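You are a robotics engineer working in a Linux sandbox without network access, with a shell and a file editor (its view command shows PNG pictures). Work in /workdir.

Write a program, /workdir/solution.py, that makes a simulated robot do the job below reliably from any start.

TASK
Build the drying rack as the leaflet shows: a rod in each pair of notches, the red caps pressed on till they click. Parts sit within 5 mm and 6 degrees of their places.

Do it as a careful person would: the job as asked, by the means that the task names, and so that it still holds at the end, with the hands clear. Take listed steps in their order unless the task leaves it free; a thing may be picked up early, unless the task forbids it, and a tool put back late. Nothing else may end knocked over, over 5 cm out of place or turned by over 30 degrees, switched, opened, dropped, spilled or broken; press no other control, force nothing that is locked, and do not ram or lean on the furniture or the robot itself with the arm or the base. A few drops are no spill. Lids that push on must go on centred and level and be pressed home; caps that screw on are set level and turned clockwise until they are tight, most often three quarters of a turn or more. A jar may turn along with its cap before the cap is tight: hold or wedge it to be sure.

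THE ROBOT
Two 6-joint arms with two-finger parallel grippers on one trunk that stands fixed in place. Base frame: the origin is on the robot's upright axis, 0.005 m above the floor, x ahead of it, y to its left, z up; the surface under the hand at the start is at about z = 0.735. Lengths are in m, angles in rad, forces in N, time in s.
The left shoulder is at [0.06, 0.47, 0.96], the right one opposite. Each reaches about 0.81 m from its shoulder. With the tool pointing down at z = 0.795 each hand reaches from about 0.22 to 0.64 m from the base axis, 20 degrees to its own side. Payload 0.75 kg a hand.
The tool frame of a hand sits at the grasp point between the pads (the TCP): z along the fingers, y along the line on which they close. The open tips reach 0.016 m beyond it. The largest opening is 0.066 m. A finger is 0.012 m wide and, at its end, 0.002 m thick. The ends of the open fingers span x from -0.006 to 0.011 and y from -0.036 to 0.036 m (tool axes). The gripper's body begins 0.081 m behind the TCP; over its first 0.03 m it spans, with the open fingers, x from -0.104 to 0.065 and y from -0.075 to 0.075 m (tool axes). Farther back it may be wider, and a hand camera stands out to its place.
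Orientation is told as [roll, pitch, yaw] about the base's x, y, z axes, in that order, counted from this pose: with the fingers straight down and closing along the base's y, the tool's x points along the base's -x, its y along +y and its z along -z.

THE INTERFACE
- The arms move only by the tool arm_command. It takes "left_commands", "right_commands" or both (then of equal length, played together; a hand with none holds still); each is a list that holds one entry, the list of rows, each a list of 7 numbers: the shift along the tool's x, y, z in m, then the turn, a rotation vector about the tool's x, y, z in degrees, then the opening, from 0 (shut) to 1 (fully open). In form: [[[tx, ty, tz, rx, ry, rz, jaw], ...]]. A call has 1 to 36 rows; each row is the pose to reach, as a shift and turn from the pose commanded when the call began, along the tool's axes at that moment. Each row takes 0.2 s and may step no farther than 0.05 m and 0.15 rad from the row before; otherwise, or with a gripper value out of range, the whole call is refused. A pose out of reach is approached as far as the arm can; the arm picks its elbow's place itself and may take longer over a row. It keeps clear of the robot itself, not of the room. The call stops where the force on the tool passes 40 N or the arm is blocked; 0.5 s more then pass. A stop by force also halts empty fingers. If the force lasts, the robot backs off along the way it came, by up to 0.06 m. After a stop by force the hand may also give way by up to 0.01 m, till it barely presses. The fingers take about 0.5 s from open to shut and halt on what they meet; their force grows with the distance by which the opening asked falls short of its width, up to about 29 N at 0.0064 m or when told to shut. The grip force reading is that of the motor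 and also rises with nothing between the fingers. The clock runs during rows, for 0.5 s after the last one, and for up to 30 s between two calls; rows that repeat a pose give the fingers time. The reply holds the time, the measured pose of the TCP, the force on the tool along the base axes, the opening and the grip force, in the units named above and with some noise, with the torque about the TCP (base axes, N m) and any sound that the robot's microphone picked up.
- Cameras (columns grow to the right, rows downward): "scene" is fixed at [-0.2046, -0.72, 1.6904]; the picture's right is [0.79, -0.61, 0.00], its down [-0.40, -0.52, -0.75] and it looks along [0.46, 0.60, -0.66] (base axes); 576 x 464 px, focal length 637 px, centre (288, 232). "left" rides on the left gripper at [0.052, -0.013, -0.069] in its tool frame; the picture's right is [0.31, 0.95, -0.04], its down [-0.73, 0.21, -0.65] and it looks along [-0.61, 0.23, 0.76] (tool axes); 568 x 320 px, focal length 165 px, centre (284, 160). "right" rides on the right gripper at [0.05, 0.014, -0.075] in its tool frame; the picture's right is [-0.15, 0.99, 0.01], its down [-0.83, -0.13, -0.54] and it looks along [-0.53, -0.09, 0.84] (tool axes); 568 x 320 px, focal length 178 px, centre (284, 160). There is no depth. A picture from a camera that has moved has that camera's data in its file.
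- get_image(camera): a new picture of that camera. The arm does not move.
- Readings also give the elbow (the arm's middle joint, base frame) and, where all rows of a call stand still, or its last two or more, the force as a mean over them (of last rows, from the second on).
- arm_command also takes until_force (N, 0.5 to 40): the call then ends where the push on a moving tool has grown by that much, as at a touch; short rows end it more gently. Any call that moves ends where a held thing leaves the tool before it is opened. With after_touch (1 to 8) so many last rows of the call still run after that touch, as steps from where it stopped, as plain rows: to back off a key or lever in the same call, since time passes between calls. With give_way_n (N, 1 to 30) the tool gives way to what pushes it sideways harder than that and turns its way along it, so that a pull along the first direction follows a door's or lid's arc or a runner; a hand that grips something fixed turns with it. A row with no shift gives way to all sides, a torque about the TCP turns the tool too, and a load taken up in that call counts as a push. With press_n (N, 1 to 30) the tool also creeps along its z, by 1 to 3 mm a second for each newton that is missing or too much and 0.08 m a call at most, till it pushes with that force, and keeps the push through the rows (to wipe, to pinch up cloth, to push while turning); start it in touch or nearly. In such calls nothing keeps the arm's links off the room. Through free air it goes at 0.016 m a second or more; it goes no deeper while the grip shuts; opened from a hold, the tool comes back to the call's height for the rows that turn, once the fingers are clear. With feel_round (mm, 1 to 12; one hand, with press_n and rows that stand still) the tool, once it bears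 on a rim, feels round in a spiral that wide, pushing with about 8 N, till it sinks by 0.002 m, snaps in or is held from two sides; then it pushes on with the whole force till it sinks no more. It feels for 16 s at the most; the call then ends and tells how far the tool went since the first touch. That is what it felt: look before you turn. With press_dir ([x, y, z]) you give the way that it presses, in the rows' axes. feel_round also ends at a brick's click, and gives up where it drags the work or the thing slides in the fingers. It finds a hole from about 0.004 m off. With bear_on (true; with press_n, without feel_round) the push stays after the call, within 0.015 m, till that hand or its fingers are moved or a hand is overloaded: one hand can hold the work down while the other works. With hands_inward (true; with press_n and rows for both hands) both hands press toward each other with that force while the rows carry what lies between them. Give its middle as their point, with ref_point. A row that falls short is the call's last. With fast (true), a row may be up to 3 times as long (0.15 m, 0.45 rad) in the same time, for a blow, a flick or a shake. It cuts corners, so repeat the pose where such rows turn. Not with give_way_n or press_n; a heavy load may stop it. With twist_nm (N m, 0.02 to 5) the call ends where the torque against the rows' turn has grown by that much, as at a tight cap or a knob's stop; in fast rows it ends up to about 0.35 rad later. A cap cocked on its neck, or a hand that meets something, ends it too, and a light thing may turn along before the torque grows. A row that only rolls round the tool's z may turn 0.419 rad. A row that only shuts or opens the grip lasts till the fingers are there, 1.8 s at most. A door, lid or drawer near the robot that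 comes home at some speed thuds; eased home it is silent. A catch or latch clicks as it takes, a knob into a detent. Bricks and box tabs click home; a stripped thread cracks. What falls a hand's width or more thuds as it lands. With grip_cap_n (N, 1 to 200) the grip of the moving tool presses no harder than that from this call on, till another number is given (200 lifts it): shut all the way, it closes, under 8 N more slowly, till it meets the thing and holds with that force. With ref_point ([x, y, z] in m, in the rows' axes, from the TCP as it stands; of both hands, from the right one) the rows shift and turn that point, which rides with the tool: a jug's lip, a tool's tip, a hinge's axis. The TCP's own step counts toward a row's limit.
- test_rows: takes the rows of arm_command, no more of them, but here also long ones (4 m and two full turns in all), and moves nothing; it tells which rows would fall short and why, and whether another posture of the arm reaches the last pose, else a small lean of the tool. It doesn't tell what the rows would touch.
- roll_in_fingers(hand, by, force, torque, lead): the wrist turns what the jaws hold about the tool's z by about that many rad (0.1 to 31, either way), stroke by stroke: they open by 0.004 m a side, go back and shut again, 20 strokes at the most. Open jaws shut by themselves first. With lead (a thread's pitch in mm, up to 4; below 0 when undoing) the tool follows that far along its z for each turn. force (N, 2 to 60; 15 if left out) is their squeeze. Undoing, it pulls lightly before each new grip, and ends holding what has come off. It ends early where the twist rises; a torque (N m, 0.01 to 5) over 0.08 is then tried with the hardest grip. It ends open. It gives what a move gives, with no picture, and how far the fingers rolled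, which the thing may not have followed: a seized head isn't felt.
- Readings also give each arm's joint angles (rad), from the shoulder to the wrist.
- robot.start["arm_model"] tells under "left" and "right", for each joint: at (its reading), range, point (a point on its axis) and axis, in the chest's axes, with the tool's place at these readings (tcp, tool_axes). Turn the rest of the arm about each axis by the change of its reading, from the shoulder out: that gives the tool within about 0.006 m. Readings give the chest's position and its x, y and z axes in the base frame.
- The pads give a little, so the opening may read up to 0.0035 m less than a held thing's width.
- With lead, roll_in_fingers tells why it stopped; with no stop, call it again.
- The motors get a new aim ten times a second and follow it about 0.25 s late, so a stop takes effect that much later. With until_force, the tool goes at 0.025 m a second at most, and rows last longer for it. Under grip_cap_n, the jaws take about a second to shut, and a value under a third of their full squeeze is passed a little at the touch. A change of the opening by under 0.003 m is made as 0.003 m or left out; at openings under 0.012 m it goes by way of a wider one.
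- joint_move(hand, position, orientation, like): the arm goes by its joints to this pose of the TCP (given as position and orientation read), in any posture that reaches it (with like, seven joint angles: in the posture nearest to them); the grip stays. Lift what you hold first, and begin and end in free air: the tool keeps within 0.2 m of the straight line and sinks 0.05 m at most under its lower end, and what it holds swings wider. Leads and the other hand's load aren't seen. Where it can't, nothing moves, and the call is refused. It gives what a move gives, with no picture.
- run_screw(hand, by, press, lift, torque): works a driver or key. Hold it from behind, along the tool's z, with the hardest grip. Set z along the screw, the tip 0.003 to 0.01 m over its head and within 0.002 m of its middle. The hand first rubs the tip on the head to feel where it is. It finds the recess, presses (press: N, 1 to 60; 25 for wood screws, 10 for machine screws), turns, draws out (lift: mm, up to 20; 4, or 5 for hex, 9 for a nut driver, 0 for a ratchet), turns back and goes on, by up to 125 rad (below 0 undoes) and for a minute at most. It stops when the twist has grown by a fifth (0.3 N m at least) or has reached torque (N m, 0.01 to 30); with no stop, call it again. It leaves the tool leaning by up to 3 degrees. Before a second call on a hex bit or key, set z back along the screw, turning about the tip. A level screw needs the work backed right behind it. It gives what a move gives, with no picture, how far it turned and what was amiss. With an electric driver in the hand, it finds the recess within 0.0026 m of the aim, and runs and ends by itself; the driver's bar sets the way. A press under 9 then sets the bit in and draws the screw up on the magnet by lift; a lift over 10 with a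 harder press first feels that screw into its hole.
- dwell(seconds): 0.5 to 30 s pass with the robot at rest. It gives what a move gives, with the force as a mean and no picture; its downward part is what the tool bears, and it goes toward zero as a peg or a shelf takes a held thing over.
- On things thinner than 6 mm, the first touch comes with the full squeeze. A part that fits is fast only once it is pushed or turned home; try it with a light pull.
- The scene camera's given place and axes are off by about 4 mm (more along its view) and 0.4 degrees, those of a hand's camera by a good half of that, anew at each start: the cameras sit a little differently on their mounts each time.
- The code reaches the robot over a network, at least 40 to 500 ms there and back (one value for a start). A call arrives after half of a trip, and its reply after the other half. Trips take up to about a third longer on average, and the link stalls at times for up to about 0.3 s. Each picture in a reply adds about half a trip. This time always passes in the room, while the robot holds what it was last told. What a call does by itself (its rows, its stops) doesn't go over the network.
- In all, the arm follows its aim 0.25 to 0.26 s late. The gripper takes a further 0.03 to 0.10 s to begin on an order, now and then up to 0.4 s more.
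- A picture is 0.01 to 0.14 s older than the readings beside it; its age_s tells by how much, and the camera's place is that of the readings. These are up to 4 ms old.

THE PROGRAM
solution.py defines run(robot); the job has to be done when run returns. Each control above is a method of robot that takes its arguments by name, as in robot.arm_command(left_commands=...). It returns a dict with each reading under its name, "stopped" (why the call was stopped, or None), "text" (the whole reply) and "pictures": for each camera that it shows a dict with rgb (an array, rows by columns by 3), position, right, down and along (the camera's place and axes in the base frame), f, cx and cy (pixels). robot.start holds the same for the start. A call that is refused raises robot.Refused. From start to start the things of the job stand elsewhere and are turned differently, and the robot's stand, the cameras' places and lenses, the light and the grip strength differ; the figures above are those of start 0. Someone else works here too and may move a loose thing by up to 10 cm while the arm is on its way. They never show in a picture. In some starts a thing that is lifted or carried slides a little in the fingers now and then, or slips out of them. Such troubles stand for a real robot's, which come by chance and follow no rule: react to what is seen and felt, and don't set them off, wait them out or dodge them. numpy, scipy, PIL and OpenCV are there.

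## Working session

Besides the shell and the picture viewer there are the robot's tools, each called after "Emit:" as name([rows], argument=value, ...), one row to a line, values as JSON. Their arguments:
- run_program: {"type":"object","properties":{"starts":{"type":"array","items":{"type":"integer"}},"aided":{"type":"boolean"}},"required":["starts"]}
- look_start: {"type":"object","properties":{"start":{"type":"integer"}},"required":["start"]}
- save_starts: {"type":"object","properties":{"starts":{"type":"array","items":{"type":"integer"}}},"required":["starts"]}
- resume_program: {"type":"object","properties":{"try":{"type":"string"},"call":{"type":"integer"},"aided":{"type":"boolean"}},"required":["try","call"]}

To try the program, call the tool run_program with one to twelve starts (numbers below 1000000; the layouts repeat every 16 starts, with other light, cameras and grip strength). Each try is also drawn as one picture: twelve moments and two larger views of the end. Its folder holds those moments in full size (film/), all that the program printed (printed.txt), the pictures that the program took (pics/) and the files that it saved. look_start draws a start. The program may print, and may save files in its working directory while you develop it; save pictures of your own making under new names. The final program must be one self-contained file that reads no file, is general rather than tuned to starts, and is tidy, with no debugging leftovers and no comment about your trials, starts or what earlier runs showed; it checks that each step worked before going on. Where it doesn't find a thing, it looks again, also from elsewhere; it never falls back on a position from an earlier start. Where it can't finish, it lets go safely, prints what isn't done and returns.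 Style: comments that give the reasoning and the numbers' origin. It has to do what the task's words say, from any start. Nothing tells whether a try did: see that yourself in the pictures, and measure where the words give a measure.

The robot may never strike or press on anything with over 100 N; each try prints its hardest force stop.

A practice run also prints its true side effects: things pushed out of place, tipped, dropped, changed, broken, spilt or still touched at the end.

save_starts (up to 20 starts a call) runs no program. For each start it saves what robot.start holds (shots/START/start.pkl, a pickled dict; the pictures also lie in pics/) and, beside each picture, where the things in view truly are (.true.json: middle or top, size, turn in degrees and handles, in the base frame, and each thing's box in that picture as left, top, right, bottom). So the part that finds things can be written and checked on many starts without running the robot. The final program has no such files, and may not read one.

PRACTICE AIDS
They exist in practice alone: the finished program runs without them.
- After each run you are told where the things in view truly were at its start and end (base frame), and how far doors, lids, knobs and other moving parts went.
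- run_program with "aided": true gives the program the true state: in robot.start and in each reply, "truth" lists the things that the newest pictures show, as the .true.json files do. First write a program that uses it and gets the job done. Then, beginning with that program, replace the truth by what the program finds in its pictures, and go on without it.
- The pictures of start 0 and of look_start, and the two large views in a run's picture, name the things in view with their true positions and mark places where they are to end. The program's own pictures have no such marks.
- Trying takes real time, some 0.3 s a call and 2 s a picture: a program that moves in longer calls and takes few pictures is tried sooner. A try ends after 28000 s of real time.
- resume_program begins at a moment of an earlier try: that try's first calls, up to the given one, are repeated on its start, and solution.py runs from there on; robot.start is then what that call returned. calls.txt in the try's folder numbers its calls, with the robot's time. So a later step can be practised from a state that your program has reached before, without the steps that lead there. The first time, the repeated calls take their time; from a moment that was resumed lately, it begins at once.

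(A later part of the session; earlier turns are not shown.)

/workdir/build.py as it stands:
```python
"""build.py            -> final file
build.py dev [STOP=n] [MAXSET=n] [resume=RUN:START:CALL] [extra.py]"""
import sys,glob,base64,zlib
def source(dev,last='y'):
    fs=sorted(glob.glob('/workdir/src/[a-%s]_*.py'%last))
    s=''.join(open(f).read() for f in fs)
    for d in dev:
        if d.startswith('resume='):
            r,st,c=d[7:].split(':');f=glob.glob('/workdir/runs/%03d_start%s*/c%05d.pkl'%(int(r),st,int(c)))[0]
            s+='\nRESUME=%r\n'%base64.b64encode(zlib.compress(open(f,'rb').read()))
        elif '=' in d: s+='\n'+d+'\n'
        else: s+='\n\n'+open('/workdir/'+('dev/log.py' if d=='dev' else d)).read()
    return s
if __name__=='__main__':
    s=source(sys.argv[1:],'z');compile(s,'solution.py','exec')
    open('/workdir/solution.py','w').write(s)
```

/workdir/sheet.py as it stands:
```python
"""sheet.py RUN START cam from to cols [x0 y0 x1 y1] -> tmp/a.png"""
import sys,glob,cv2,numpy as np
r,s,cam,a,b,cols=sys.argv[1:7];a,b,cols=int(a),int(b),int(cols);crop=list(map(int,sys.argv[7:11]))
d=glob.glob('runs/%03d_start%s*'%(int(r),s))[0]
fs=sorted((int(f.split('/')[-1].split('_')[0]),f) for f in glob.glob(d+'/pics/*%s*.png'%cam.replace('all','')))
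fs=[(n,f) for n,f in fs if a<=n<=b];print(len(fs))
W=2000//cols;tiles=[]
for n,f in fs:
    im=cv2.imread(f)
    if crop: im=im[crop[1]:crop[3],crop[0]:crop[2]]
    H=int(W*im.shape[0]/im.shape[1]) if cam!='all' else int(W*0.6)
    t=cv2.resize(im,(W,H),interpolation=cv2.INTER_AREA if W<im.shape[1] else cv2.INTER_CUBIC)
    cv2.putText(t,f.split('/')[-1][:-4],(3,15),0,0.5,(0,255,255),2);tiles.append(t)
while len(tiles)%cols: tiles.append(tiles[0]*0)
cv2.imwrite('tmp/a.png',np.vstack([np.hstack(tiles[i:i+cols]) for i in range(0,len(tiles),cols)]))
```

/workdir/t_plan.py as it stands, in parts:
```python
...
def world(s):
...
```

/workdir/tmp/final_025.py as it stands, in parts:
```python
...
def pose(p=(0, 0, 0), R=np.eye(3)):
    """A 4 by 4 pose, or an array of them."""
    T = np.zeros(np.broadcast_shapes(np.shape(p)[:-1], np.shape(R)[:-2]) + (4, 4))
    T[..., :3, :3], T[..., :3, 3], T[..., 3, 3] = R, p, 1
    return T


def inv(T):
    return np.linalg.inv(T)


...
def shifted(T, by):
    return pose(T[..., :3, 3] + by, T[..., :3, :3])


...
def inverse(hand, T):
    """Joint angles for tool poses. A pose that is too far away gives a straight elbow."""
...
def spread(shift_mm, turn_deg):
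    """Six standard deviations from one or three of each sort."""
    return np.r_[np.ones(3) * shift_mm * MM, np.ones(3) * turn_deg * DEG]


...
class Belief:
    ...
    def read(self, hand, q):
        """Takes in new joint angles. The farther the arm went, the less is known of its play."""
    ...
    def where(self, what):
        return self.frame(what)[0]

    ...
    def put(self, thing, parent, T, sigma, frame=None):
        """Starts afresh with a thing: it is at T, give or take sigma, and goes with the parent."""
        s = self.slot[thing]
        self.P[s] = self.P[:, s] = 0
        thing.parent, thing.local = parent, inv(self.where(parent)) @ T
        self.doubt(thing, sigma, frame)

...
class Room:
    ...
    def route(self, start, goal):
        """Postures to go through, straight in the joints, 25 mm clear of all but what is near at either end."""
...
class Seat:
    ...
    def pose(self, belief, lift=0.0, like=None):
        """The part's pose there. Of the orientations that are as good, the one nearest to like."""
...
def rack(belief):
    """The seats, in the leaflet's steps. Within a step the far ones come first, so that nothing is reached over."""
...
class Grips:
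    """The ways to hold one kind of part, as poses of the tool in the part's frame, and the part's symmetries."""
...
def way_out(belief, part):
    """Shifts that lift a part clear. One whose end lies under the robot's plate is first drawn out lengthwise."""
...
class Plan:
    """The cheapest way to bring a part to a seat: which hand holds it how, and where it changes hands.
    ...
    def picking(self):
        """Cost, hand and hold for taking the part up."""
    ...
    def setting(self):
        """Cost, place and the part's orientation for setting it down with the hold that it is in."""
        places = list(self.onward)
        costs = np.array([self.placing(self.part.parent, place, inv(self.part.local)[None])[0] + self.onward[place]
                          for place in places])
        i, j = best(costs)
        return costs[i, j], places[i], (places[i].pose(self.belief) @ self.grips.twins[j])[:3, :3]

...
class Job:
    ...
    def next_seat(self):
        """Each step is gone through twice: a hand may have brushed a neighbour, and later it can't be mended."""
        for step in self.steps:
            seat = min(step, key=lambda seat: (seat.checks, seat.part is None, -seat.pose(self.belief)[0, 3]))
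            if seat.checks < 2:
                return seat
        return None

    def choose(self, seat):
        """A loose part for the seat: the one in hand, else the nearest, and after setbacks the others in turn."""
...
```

```bash
cd /workdir && cat > t_route.py <<'EOF'
from t_plan import *
import importlib.util
sp=importlib.util.spec_from_file_location('old','tmp/final_025.py');old=importlib.util.module_from_spec(sp);sp.loader.exec_module(old)
rad=lambda q: .06*np.cos(q[...,1])+.3*np.sin(q[...,1])+.3*np.sin(q[...,1]+q[...,2])
for s in map(int,sys.argv[1:]):
    b=world(s);j=Job.__new__(Job);j.belief=b;j.steps=rack(b);j.seats=sum(j.steps,[]);g=Grips(b,'rod');res={'old':[],'new':[]}
    b.read('right',np.array([-.25,.5,1.1,0,1.54,0]));b.opening['left']=.01
    while (seat:=j.next_seat()):
        part=j.choose(seat)
        if part.kind=='rod':
            T=b.where(part);c,h,H=Plan(b,g,part,seat).picking();a=inverse(h,shifted(T@H,way_out(b,part)[-1]))
            part.parent,part.local=h,inv(H);c,pl,like=Plan(b,g,part,seat).setting()
            if c<np.inf:
              e=inverse(h,seat.pose(b,seat.hover,like)@H)
              for name,R in(('old',old.Room),('new',Room)):
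                for _ in range(6):
                    t=time.time()
                    try: r=R(b,h).route(a,e);res[name].append((min(rad(np.linspace(x,y,30)).min() for x,y in zip(r,r[1:])),time.time()-t))
                    except Exception as x: res[name].append((np.nan,time.time()-t))
        b.put(part,b.base,seat.pose(b),spread(0,0));seat.part=part;seat.checks=2
    for n,r in res.items():
        r=np.array(r);print(s,n,len(r),'fail',np.isnan(r[:,0]).sum(),'least radial',np.sort(r[:,0])[:4]*1000,'s',r[:,1].max().round(1),flush=True)
EOF
(OMP_NUM_THREADS=1 timeout 550 python t_route.py 0 7 > tmp/r_a.txt 2>&1 & OMP_NUM_THREADS=1 timeout 550 python t_route.py 2 11 > tmp/r_b.txt 2>&1; wait); cat tmp/r_a.txt tmp/r_b.txt; python sheet.py 25 170 scene 250 560 6 150 40 500 320
```

```text
MB 81
0 old 48 fail 0 least radial [206.83 245.27 269.28 271.46] s 0.5
0 new 48 fail 0 least radial [202.19 232.87 262.49 272.05] s 0.6
7 old 48 fail 0 least radial [ -1.66 220.83 293.28 299.6 ] s 0.9
7 new 48 fail 0 least radial [234.74 241.86 286.68 291.76] s 0.8
MB 81
2 old 48 fail 0 least radial [198.49 249.59 253.85 273.  ] s 0.6
2 new 48 fail 0 least radial [256.03 273.14 278.94 281.71] s 0.5
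11 old 48 fail 0 least radial [299.02 302.64 316.24 318.98] s 0.6
11 new 48 fail 0 least radial [259.77 281.49 296.92 318.55] s 0.5
20
```

View /workdir/tmp/a.png

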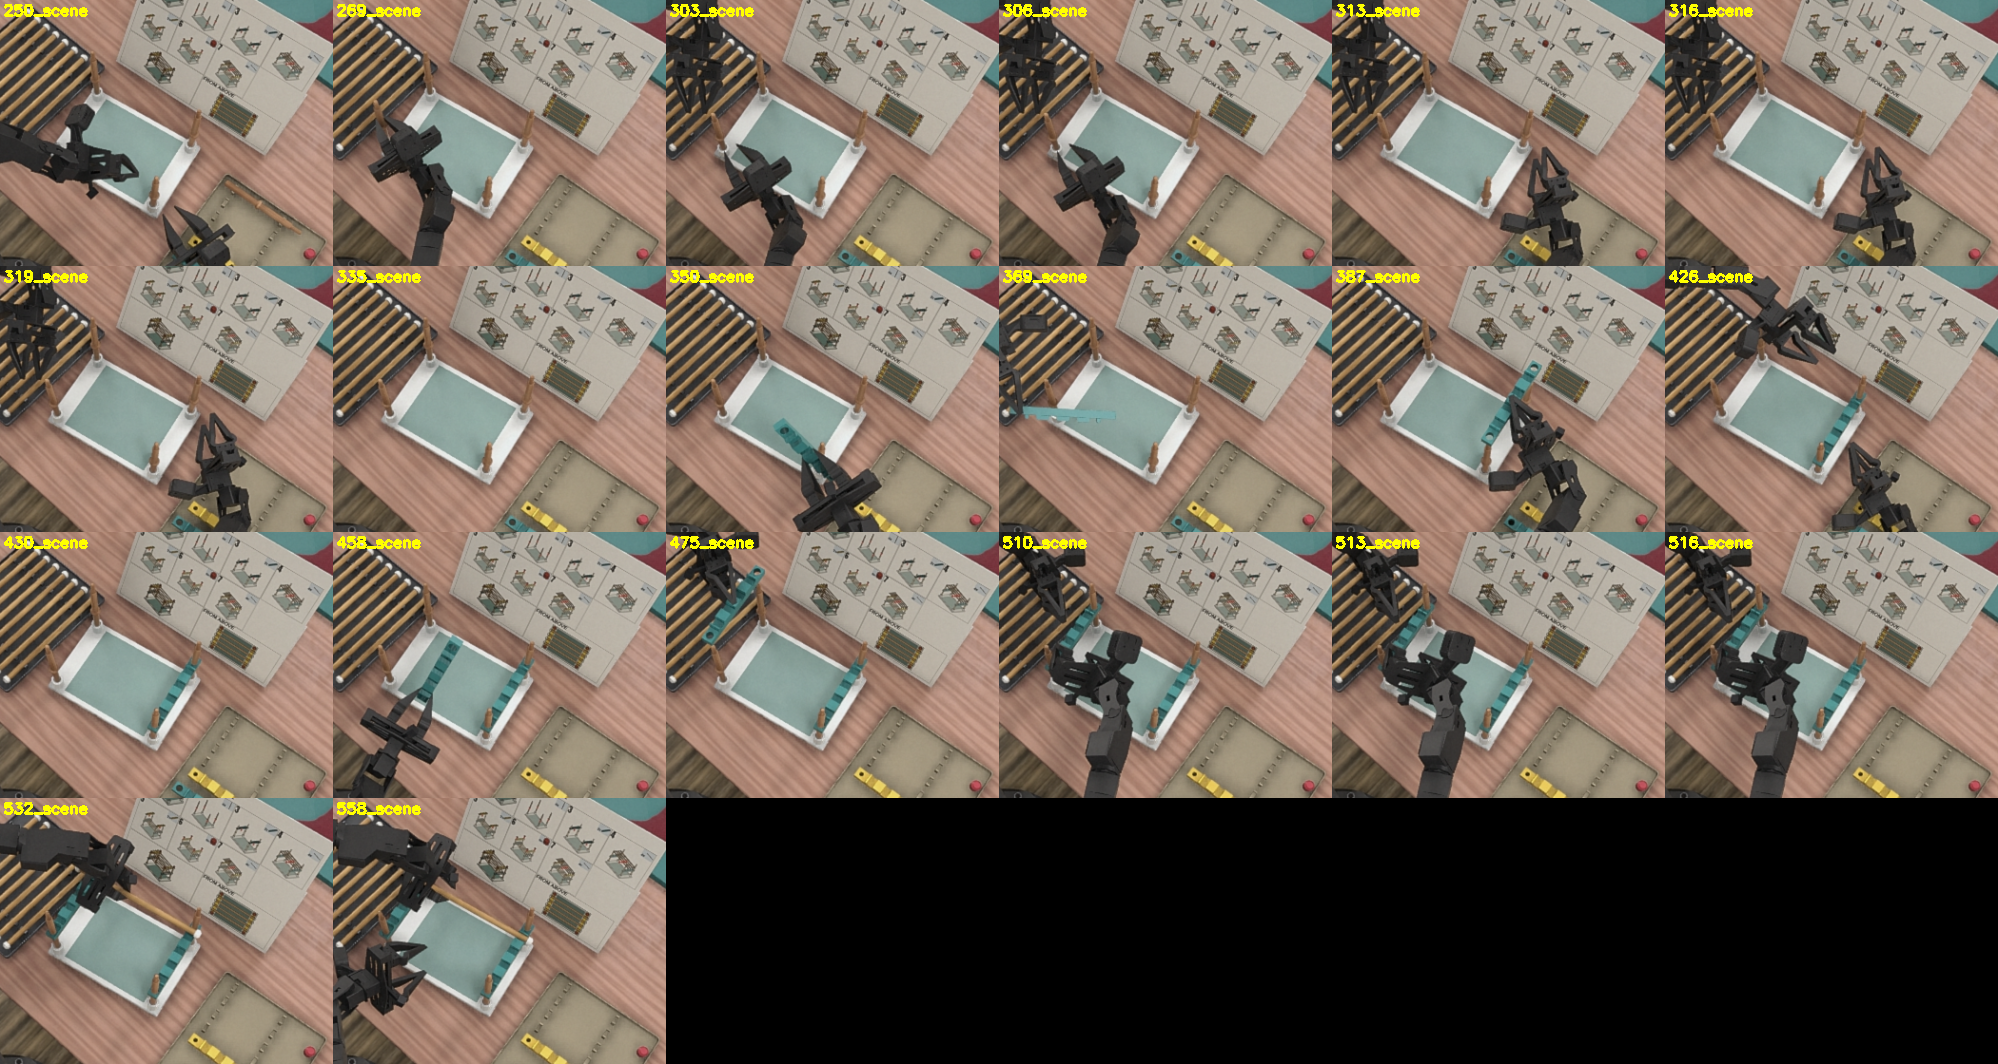

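```bash
cd /workdir && python build.py && cp solution.py tmp/final_029.py && md5sum solution.py && awk 'length>120' solution.py | wc -l && diff tmp/final_025.py solution.py; df -h . | tail -1
```

```text
3913bd7e53acb54272aa32fe15b3f160  solution.py
0
225a226,228
> # An arm's foot, from its shoulder: as wide as the space that the robot won't let its own gripper into.
> FOOT = solid([(r * np.cos(a), r * np.sin(a), z) for r, z in ((0.105, -0.13), (0.075, 0.05))
>               for a in np.arange(8) * np.pi / 4])[None]
973c976,985
<         gaps = np.full(len(links[0]), self.FAR)
---
>         upper_arm, from_shoulder = self.belief.limbs[self.hand][0].solid[None], inv(links[0])
> 
>         def to_own_arm(points):
>             return np.minimum(outside(FOOT, points - SHOULDER[self.hand]),
>                               outside(upper_arm, apply(from_shoulder, points)))
> 
>         # Over the shoulder's upright axis a pose no longer tells which way the arm faces. So the wrist stays
>         # in front of that axis, as if a wall stood there, 30 mm out.
>         wrist = apply(links[2], [-WRIST * EZ])[:, 0] - links[0][:, :3, 3]
>         gaps = np.minimum(np.cross(wrist, links[0][:, :3, 1])[:, 2] - 0.03, self.FAR)
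982a995,996
>             if limb.link == 2:
>                 gaps = np.minimum(gaps, to_own_arm(skin).min(1) - margin)
985c999
<             free = np.minimum(outside(self.solids, centres), centres[..., 2] - self.belief.table)
---
>             free = np.min([outside(self.solids, centres), centres[..., 2] - self.belief.table, to_own_arm(centres)], 0)
/dev/vda        252G   18G   64G  23% /
```

Emit:
run_program(starts=[176,184,185,186,187,188,189,190])

```text
start 176: the program ran to its end; ended at 1988 s after 1244 calls; force stops 0; side effects: none; picture: runs/029_start176/film.png
truly, at the start (base frame, m): drying rack base middle [0.42, 0.141, 0.756], turned -74.0 degrees; wooden rack post middle [0.628, -0.138, 0.754], turned -168.0 degrees; wooden rack post middle [0.593, -0.145, 0.754], turned -168.0 degrees; wooden rack post middle [0.558, -0.152, 0.754], turned -168.0 degrees; wooden rack post middle [0.523, -0.159, 0.754], turned -168.0 degrees; teal notched rail middle [0.483, -0.165, 0.75], turned -168.0 degrees; teal notched rail middle [0.406, -0.186, 0.75], turned -169.0 degrees; wooden drying rod middle [0.306, 0.532, 0.753], turned 105.0 degrees; wooden drying rod middle [0.314, 0.503, 0.753], turned -75.0 degrees; wooden drying rod middle [0.321, 0.474, 0.753], turned -75.0 degrees; wooden drying rod middle [0.329, 0.445, 0.753], turned -75.0 degrees; yellow notched rail middle [0.37, -0.188, 0.75], turned -168.0 degrees; yellow notched rail middle [0.445, -0.172, 0.75], turned -168.0 degrees; wooden drying rod middle [0.337, 0.416, 0.753], turned -75.0 degrees; wooden drying rod middle [0.345, 0.387, 0.753], turned -75.0 degrees; wooden drying rod middle [0.352, 0.358, 0.753], turned -75.0 degrees
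truly, at the end (base frame, m): drying rack base middle [0.42, 0.141, 0.756], turned -74.0 degrees; wooden rack post middle [0.313, 0.232, 0.843], turned 61.0 degrees; wooden rack post middle [0.378, 0.006, 0.843], turned 81.0 degrees; wooden rack post middle [0.461, 0.275, 0.843], turned -149.0 degrees; teal notched rail middle [0.388, 0.253, 0.846], turned 106.0 degrees; teal notched rail middle [0.452, 0.028, 0.846], turned 106.0 degrees; wooden drying rod middle [0.468, 0.156, 0.854], turned 16.0 degrees; wooden drying rod middle [0.436, 0.145, 0.854], turned -164.0 degrees; wooden drying rod middle [0.404, 0.136, 0.854], turned -164.0 degrees; wooden drying rod middle [0.371, 0.126, 0.854], turned -164.0 degrees; yellow notched rail middle [0.453, 0.028, 0.921], turned 106.0 degrees; yellow notched rail middle [0.388, 0.254, 0.921], turned 106.0 degrees; wooden drying rod middle [0.469, 0.154, 0.929], turned -164.0 degrees; wooden drying rod middle [0.436, 0.145, 0.929], turned -164.0 degrees; wooden drying rod middle [0.405, 0.135, 0.929], turned -164.0 degrees; wooden drying rod middle [0.372, 0.125, 0.929], turned 16.0 degrees
Setback: no way to bring the rod to its place
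The rack is built, and all caps have clicked.

start 184: the program ran to its end; ended at 2080 s after 1343 calls; force stops 0; side effects: none; picture: runs/029_start184/film.png
truly, at the start (base frame, m): drying rack base middle [0.561, -0.143, 0.764], turned -122.0 degrees; wooden rack post middle [0.591, -0.473, 0.762], turned 165.0 degrees; wooden rack post middle [0.556, -0.464, 0.762], turned 165.0 degrees; wooden rack post middle [0.521, -0.455, 0.762], turned 165.0 degrees; wooden rack post middle [0.485, -0.446, 0.762], turned 165.0 degrees; teal notched rail middle [0.323, -0.404, 0.758], turned -16.0 degrees; teal notched rail middle [0.37, -0.413, 0.758], turned 165.0 degrees; wooden drying rod middle [0.591, 0.287, 0.761], turned 82.0 degrees; wooden drying rod middle [0.587, 0.257, 0.761], turned -98.0 degrees; wooden drying rod middle [0.583, 0.226, 0.761], turned -98.0 degrees; wooden drying rod middle [0.578, 0.196, 0.761], turned -98.0 degrees; yellow notched rail middle [0.447, -0.433, 0.758], turned -15.0 degrees; yellow notched rail middle [0.409, -0.423, 0.758], turned 165.0 degrees; wooden drying rod middle [0.574, 0.165, 0.761], turned -98.0 degrees; wooden drying rod middle [0.57, 0.135, 0.761], turned -98.0 degrees; wooden drying rod middle [0.566, 0.105, 0.761], turned -98.0 degrees
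truly, at the end (base frame, m): drying rack base middle [0.561, -0.143, 0.764], turned -122.0 degrees; wooden rack post middle [0.432, -0.204, 0.853], turned -19.0 degrees; wooden rack post middle [0.558, 0.0, 0.853], turned 16.0 degrees; wooden rack post middle [0.566, -0.287, 0.853], turned 67.0 degrees; wooden rack post middle [0.691, -0.083, 0.853], turned 7.0 degrees; teal notched rail middle [0.624, -0.042, 0.856], turned -122.0 degrees; teal notched rail middle [0.499, -0.245, 0.856], turned -122.0 degrees; wooden drying rod middle [0.606, -0.17, 0.865], turned 148.0 degrees; wooden drying rod middle [0.577, -0.152, 0.865], turned -32.0 degrees; wooden drying rod middle [0.547, -0.134, 0.865], turned 148.0 degrees; wooden drying rod middle [0.517, -0.117, 0.865], turned 148.0 degrees; yellow notched rail middle [0.499, -0.245, 0.933], turned 58.0 degrees; yellow notched rail middle [0.625, -0.041, 0.933], turned 58.0 degrees; wooden drying rod middle [0.606, -0.17, 0.941], turned -32.0 degrees; wooden drying rod middle [0.576, -0.153, 0.941], turned -32.0 degrees; wooden drying rod middle [0.547, -0.134, 0.941], turned -32.0 degrees
The rack is built, and all caps have clicked.

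start 185: the program ran to its end; ended at 1953 s after 1175 calls; force stops 0; side effects: none; picture: runs/029_start185/film.png
truly, at the start (base frame, m): drying rack base middle [0.49, 0.055, 0.755], turned -79.0 degrees; wooden rack post middle [0.632, -0.288, 0.752], turned 164.0 degrees; wooden rack post middle [0.597, -0.278, 0.752], turned 164.0 degrees; wooden rack post middle [0.562, -0.269, 0.752], turned 164.0 degrees; wooden rack post middle [0.526, -0.259, 0.752], turned 164.0 degrees; teal notched rail middle [0.45, -0.235, 0.748], turned -16.0 degrees; teal notched rail middle [0.412, -0.224, 0.748], turned 164.0 degrees; wooden drying rod middle [0.468, 0.459, 0.751], turned 91.0 degrees; wooden drying rod middle [0.468, 0.429, 0.751], turned -89.0 degrees; wooden drying rod middle [0.469, 0.398, 0.751], turned -89.0 degrees; wooden drying rod middle [0.469, 0.367, 0.751], turned -89.0 degrees; yellow notched rail middle [0.488, -0.245, 0.748], turned -16.0 degrees; yellow notched rail middle [0.38, -0.205, 0.748], turned 163.0 degrees; wooden drying rod middle [0.47, 0.337, 0.751], turned -89.0 degrees; wooden drying rod middle [0.47, 0.306, 0.751], turned -89.0 degrees; wooden drying rod middle [0.471, 0.275, 0.751], turned -89.0 degrees
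truly, at the end (base frame, m): drying rack base middle [0.49, 0.055, 0.755], turned -79.0 degrees; wooden rack post middle [0.39, 0.158, 0.843], turned 35.0 degrees; wooden rack post middle [0.436, -0.077, 0.843], turned 9.0 degrees; wooden rack post middle [0.544, 0.188, 0.843], turned -157.0 degrees; wooden rack post middle [0.59, -0.047, 0.843], turned 66.0 degrees; teal notched rail middle [0.468, 0.172, 0.846], turned -79.0 degrees; teal notched rail middle [0.514, -0.062, 0.846], turned 101.0 degrees; wooden drying rod middle [0.542, 0.065, 0.855], turned 11.0 degrees; wooden drying rod middle [0.508, 0.058, 0.855], turned -169.0 degrees; wooden drying rod middle [0.473, 0.051, 0.855], turned -169.0 degrees; wooden drying rod middle [0.44, 0.045, 0.855], turned -169.0 degrees; yellow notched rail middle [0.468, 0.173, 0.923], turned -79.0 degrees; yellow notched rail middle [0.513, -0.062, 0.923], turned 101.0 degrees; wooden drying rod middle [0.541, 0.066, 0.931], turned -169.0 degrees; wooden drying rod middle [0.507, 0.059, 0.931], turned -169.0 degrees; wooden drying rod middle [0.474, 0.052, 0.931], turned 11.0 degrees
The rack is built, and all caps have clicked.

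start 186: the program ran to its end; ended at 1766 s after 1293 calls; force stops 0; side effects: none; picture: runs/029_start186/film.png
truly, at the start (base frame, m): drying rack base middle [0.526, 0.051, 0.753], turned -66.0 degrees; wooden rack post middle [0.699, -0.232, 0.751], turned -161.0 degrees; wooden rack post middle [0.664, -0.244, 0.751], turned -161.0 degrees; wooden rack post middle [0.628, -0.256, 0.751], turned -161.0 degrees; wooden rack post middle [0.593, -0.269, 0.751], turned -161.0 degrees; teal notched rail middle [0.514, -0.293, 0.747], turned -161.0 degrees; teal notched rail middle [0.433, -0.333, 0.747], turned 21.0 degrees; wooden drying rod middle [0.396, 0.453, 0.75], turned 103.0 degrees; wooden drying rod middle [0.404, 0.422, 0.75], turned -77.0 degrees; wooden drying rod middle [0.411, 0.391, 0.75], turned -77.0 degrees; wooden drying rod middle [0.418, 0.36, 0.75], turned -77.0 degrees; yellow notched rail middle [0.476, -0.307, 0.747], turned 19.0 degrees; yellow notched rail middle [0.558, -0.288, 0.747], turned -162.0 degrees; wooden drying rod middle [0.426, 0.329, 0.75], turned -77.0 degrees; wooden drying rod middle [0.433, 0.299, 0.75], turned -77.0 degrees; wooden drying rod middle [0.44, 0.268, 0.75], turned -77.0 degrees
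truly, at the end (base frame, m): drying rack base middle [0.526, 0.051, 0.753], turned -66.0 degrees; wooden rack post middle [0.402, 0.13, 0.845], turned 45.0 degrees; wooden rack post middle [0.503, -0.096, 0.845], turned 61.0 degrees; wooden rack post middle [0.651, -0.029, 0.845], turned 53.0 degrees; teal notched rail middle [0.476, 0.163, 0.848], turned -66.0 degrees; teal notched rail middle [0.577, -0.063, 0.848], turned 114.0 degrees; wooden drying rod middle [0.575, 0.072, 0.857], turned -156.0 degrees; wooden drying rod middle [0.543, 0.057, 0.857], turned 24.0 degrees; wooden drying rod middle [0.511, 0.042, 0.857], turned 24.0 degrees; wooden drying rod middle [0.478, 0.028, 0.857], turned 24.0 degrees; yellow notched rail middle [0.577, -0.062, 0.927], turned 114.0 degrees; yellow notched rail middle [0.476, 0.164, 0.927], turned 114.0 degrees; wooden drying rod middle [0.574, 0.074, 0.936], turned -156.0 degrees; wooden drying rod middle [0.543, 0.058, 0.936], turned -156.0 degrees; wooden drying rod middle [0.509, 0.044, 0.936], turned 24.0 degrees; wooden drying rod middle [0.478, 0.029, 0.936], turned 24.0 degrees
Setback: something is in the way of the right hand
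The rack is built, and all caps have clicked.

start 187: the program ran to its end; ended at 1685 s after 1223 calls; force stops 0; side effects: none; picture: runs/029_start187/film.png
truly, at the start (base frame, m): drying rack base middle [0.46, 0.0, 0.77], turned -75.0 degrees; wooden rack post middle [0.624, -0.241, 0.768], turned -157.0 degrees; wooden rack post middle [0.591, -0.256, 0.768], turned -157.0 degrees; wooden rack post middle [0.559, -0.27, 0.768], turned -157.0 degrees; wooden rack post middle [0.526, -0.284, 0.768], turned -157.0 degrees; teal notched rail middle [0.381, -0.343, 0.764], turned -157.0 degrees; teal notched rail middle [0.452, -0.312, 0.764], turned 23.0 degrees; wooden drying rod middle [0.363, 0.415, 0.767], turned -84.0 degrees; wooden drying rod middle [0.366, 0.385, 0.767], turned -84.0 degrees; wooden drying rod middle [0.369, 0.355, 0.767], turned -84.0 degrees; wooden drying rod middle [0.372, 0.325, 0.767], turned -84.0 degrees; yellow notched rail middle [0.488, -0.297, 0.764], turned -157.0 degrees; yellow notched rail middle [0.42, -0.334, 0.764], turned 26.0 degrees; wooden drying rod middle [0.376, 0.295, 0.767], turned -84.0 degrees; wooden drying rod middle [0.379, 0.265, 0.767], turned -84.0 degrees; wooden drying rod middle [0.382, 0.235, 0.767], turned -84.0 degrees
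truly, at the end (base frame, m): drying rack base middle [0.46, 0.0, 0.77], turned -75.0 degrees; wooden rack post middle [0.355, 0.094, 0.857], turned 4.0 degrees; wooden rack post middle [0.416, -0.134, 0.857], turned 94.0 degrees; wooden rack post middle [0.504, 0.133, 0.857], turned 60.0 degrees; wooden rack post middle [0.565, -0.094, 0.857], turned -8.0 degrees; teal notched rail middle [0.491, -0.114, 0.86], turned 105.0 degrees; teal notched rail middle [0.43, 0.113, 0.86], turned 105.0 degrees; wooden drying rod middle [0.509, 0.013, 0.869], turned -165.0 degrees; wooden drying rod middle [0.477, 0.003, 0.869], turned 15.0 degrees; wooden drying rod middle [0.444, -0.004, 0.869], turned -165.0 degrees; wooden drying rod middle [0.412, -0.013, 0.869], turned -165.0 degrees; yellow notched rail middle [0.43, 0.113, 0.936], turned 105.0 degrees; yellow notched rail middle [0.49, -0.114, 0.936], turned -75.0 degrees; wooden drying rod middle [0.509, 0.013, 0.944], turned -165.0 degrees; wooden drying rod middle [0.477, 0.003, 0.944], turned -165.0 degrees; wooden drying rod middle [0.444, -0.005, 0.944], turned -165.0 degrees
Setback: the fingers haven't closed squarely on the rod
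The rack is built, and all caps have clicked.

start 188: the program ran to its end; ended at 3019 s after 1363 calls; force stops 0; side effects: rack rail on the floor; picture: runs/029_start188/film.png
truly, at the start (base frame, m): drying rack base middle [0.524, 0.003, 0.765], turned -98.0 degrees; wooden rack post middle [0.649, -0.287, 0.762], turned 177.0 degrees; wooden rack post middle [0.611, -0.285, 0.762], turned 177.0 degrees; wooden rack post middle [0.574, -0.283, 0.762], turned 177.0 degrees; wooden rack post middle [0.536, -0.281, 0.762], turned 177.0 degrees; teal notched rail middle [0.494, -0.276, 0.758], turned 177.0 degrees; teal notched rail middle [0.453, -0.274, 0.758], turned 0.0 degrees; wooden drying rod middle [0.56, 0.441, 0.761], turned 86.0 degrees; wooden drying rod middle [0.558, 0.409, 0.761], turned -94.0 degrees; wooden drying rod middle [0.556, 0.377, 0.761], turned -94.0 degrees; wooden drying rod middle [0.553, 0.346, 0.761], turned -94.0 degrees; yellow notched rail middle [0.371, -0.269, 0.758], turned -5.0 degrees; yellow notched rail middle [0.412, -0.272, 0.758], turned 177.0 degrees; wooden drying rod middle [0.551, 0.314, 0.761], turned -94.0 degrees; wooden drying rod middle [0.549, 0.282, 0.761], turned -94.0 degrees; wooden drying rod middle [0.546, 0.25, 0.761], turned -94.0 degrees
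truly, at the end (base frame, m): drying rack base middle [0.524, 0.003, 0.765], turned -98.0 degrees; wooden rack post middle [0.426, -0.108, 0.857], turned 93.0 degrees; wooden rack post middle [0.461, 0.138, 0.857], turned 65.0 degrees; wooden rack post middle [0.587, -0.132, 0.857], turned 67.0 degrees; wooden rack post middle [0.623, 0.115, 0.857], turned 177.0 degrees; teal notched rail middle [0.507, -0.121, 0.86], turned 82.0 degrees; teal notched rail middle [0.542, 0.126, 0.86], turned 82.0 degrees; wooden drying rod middle [0.543, 0.001, 0.869], turned 172.0 degrees; wooden drying rod middle [0.578, -0.005, 0.869], turned 172.0 degrees; wooden drying rod middle [0.507, 0.005, 0.869], turned 172.0 degrees; wooden drying rod middle [0.472, 0.01, 0.869], turned 172.0 degrees; yellow notched rail middle [0.287, 0.027, 0.013], turned 161.0 degrees; yellow notched rail middle [0.543, 0.126, 0.94], turned -98.0 degrees; wooden drying rod middle [0.551, 0.314, 0.761], turned -94.0 degrees; wooden drying rod middle [0.549, 0.282, 0.761], turned -94.0 degrees; wooden drying rod middle [0.546, 0.25, 0.761], turned -94.0 degrees
Setback: the yellow rail isn't where it was seen
Setback: the yellow rail isn't where it was seen
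Setback: the yellow rail isn't where it was seen
Setback: the yellow rail isn't where it was seen
Setback: the yellow rail isn't where it was seen
Setback: a yellow rail had to be searched for
Setback: a yellow rail had to be searched for
Setback: a yellow rail had to be searched for
Setback: a yellow rail had to be searched for
Setback: a yellow rail had to be searched for
Setback: a yellow rail had to be searched for
Setback: a yellow rail had to be searched for
Setback: a yellow rail had to be searched for
Setback: a yellow rail had to be searched for
Setback: a yellow rail had to be searched for
Setback: a yellow rail had to be searched for
Not done: 1 of the 2 yellow rails.
Not done: 4 of the 4 caps.
Not done: 4 of the 8 rods.

start 189: the program ran to its end; ended at 1832 s after 1288 calls; force stops 0; side effects: none; picture: runs/029_start189/film.png
truly, at the start (base frame, m): drying rack base middle [0.566, 0.029, 0.769], turned -71.0 degrees; wooden rack post middle [0.733, -0.234, 0.767], turned -171.0 degrees; wooden rack post middle [0.697, -0.24, 0.767], turned -171.0 degrees; wooden rack post middle [0.66, -0.246, 0.767], turned -171.0 degrees; wooden rack post middle [0.623, -0.253, 0.767], turned -171.0 degrees; teal notched rail middle [0.541, -0.274, 0.763], turned 6.0 degrees; teal notched rail middle [0.5, -0.261, 0.763], turned -173.0 degrees; wooden drying rod middle [0.442, 0.447, 0.766], turned -71.0 degrees; wooden drying rod middle [0.453, 0.418, 0.766], turned -71.0 degrees; wooden drying rod middle [0.463, 0.388, 0.766], turned -71.0 degrees; wooden drying rod middle [0.473, 0.359, 0.766], turned -71.0 degrees; yellow notched rail middle [0.463, -0.276, 0.763], turned -171.0 degrees; yellow notched rail middle [0.582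, -0.256, 0.763], turned 9.0 degrees; wooden drying rod middle [0.484, 0.329, 0.766], turned -71.0 degrees; wooden drying rod middle [0.494, 0.299, 0.766], turned -71.0 degrees; wooden drying rod middle [0.504, 0.27, 0.766], turned -71.0 degrees
truly, at the end (base frame, m): drying rack base middle [0.566, 0.029, 0.769], turned -71.0 degrees; wooden rack post middle [0.45, 0.119, 0.86], turned -29.0 degrees; wooden rack post middle [0.529, -0.113, 0.86], turned -60.0 degrees; wooden rack post middle [0.602, 0.171, 0.86], turned 76.0 degrees; wooden rack post middle [0.681, -0.061, 0.86], turned -4.0 degrees; teal notched rail middle [0.526, 0.144, 0.863], turned -71.0 degrees; teal notched rail middle [0.606, -0.087, 0.863], turned 109.0 degrees; wooden drying rod middle [0.616, 0.045, 0.872], turned -161.0 degrees; wooden drying rod middle [0.583, 0.032, 0.872], turned -161.0 degrees; wooden drying rod middle [0.549, 0.021, 0.872], turned -161.0 degrees; wooden drying rod middle [0.516, 0.011, 0.872], turned 19.0 degrees; yellow notched rail middle [0.606, -0.087, 0.941], turned 109.0 degrees; yellow notched rail middle [0.526, 0.145, 0.941], turned -71.0 degrees; wooden drying rod middle [0.615, 0.047, 0.95], turned -161.0 degrees; wooden drying rod middle [0.583, 0.035, 0.95], turned -161.0 degrees; wooden drying rod middle [0.549, 0.024, 0.95], turned -161.0 degrees
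Setback: the right arm stopped: stopped in row 1 (right hand): the held thing left the tool; the commanded pose is now the measured one
The rack is built, and all caps have clicked.

start 190: the program ran to its end; ended at 2134 s after 1181 calls; force stops 0; side effects: none; picture: runs/029_start190/film.png
truly, at the start (base frame, m): drying rack base middle [0.549, -0.03, 0.765], turned -94.0 degrees; wooden rack post middle [0.621, -0.35, 0.762], turned 174.0 degrees; wooden rack post middle [0.582, -0.345, 0.762], turned 174.0 degrees; wooden rack post middle [0.542, -0.341, 0.762], turned 174.0 degrees; wooden rack post middle [0.503, -0.336, 0.762], turned 174.0 degrees; teal notched rail middle [0.459, -0.328, 0.758], turned 174.0 degrees; teal notched rail middle [0.368, -0.328, 0.758], turned 172.0 degrees; wooden drying rod middle [0.613, 0.403, 0.761], turned 80.0 degrees; wooden drying rod middle [0.607, 0.37, 0.761], turned -100.0 degrees; wooden drying rod middle [0.601, 0.337, 0.761], turned -100.0 degrees; wooden drying rod middle [0.596, 0.304, 0.761], turned -100.0 degrees; yellow notched rail middle [0.331, -0.314, 0.758], turned 174.0 degrees; yellow notched rail middle [0.416, -0.323, 0.758], turned 174.0 degrees; wooden drying rod middle [0.59, 0.271, 0.761], turned -100.0 degrees; wooden drying rod middle [0.584, 0.238, 0.761], turned -100.0 degrees; wooden drying rod middle [0.579, 0.205, 0.761], turned -100.0 degrees
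truly, at the end (base frame, m): drying rack base middle [0.549, -0.03, 0.765], turned -94.0 degrees; wooden rack post middle [0.455, -0.155, 0.862], turned -40.0 degrees; wooden rack post middle [0.472, 0.106, 0.862], turned 19.0 degrees; wooden rack post middle [0.626, -0.166, 0.862], turned -24.0 degrees; teal notched rail middle [0.541, -0.161, 0.865], turned -94.0 degrees; teal notched rail middle [0.558, 0.101, 0.865], turned 86.0 degrees; wooden drying rod middle [0.568, -0.032, 0.874], turned -4.0 degrees; wooden drying rod middle [0.605, -0.033, 0.874], turned 176.0 degrees; wooden drying rod middle [0.53, -0.029, 0.874], turned 176.0 degrees; wooden drying rod middle [0.493, -0.027, 0.874], turned 176.0 degrees; yellow notched rail middle [0.558, 0.1, 0.948], turned 86.0 degrees; yellow notched rail middle [0.541, -0.16, 0.948], turned 86.0 degrees; wooden drying rod middle [0.606, -0.035, 0.958], turned 176.0 degrees; wooden drying rod middle [0.568, -0.032, 0.958], turned 176.0 degrees; wooden drying rod middle [0.53, -0.03, 0.958], turned -4.0 degrees; wooden drying rod middle [0.493, -0.027, 0.958], turned -4.0 degrees
The rack is built, and all caps have clicked.
```

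```bash
cd /workdir; ls runs/029_start188/pics | grep scene.png | sort -n | tr '\n' ' ' | sed 's/_scene.png//g'; python sheet.py 29 188 scene 640 900 6
```

```text
000 003 009 053 104 124 162 178 206 225 254 272 301 304 307 310 313 329 350 400 414 458 461 464 480 511 526 555 570 600 615 642 645 648 654 657 673 680 683 689 693 700 730 750 784 798 815 822 848 865 905 916 957 966 1004 1014 1055 1064 1103 1112 1152 1160 1200 1210 1256 1266 1306 1316 1358 1368 1410 19
```

View /workdir/tmp/a.png

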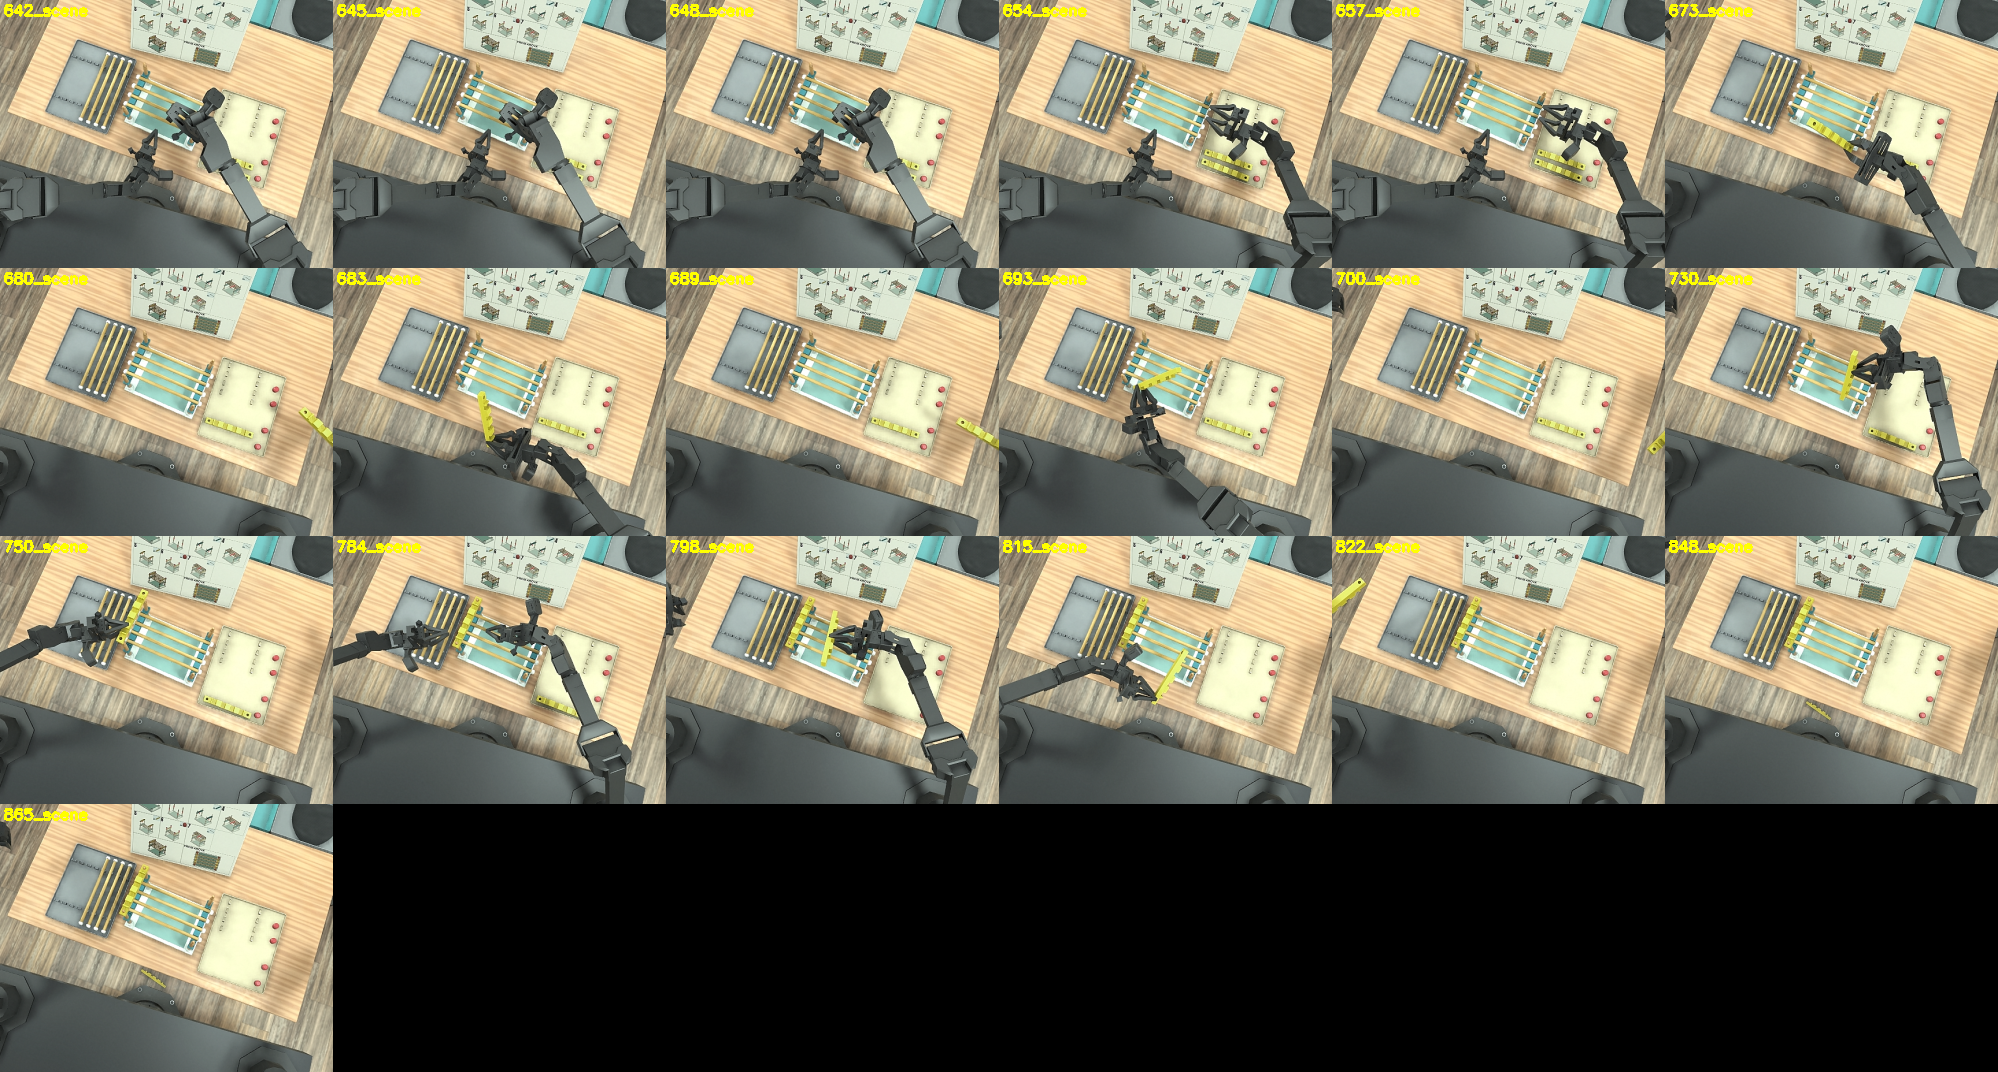

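```bash
cd /workdir && python sheet.py 29 188 all 786 848 5; cp tmp/a.png tmp/b.png; python sheet.py 29 188 all 660 735 5
```

```text
13
22
```

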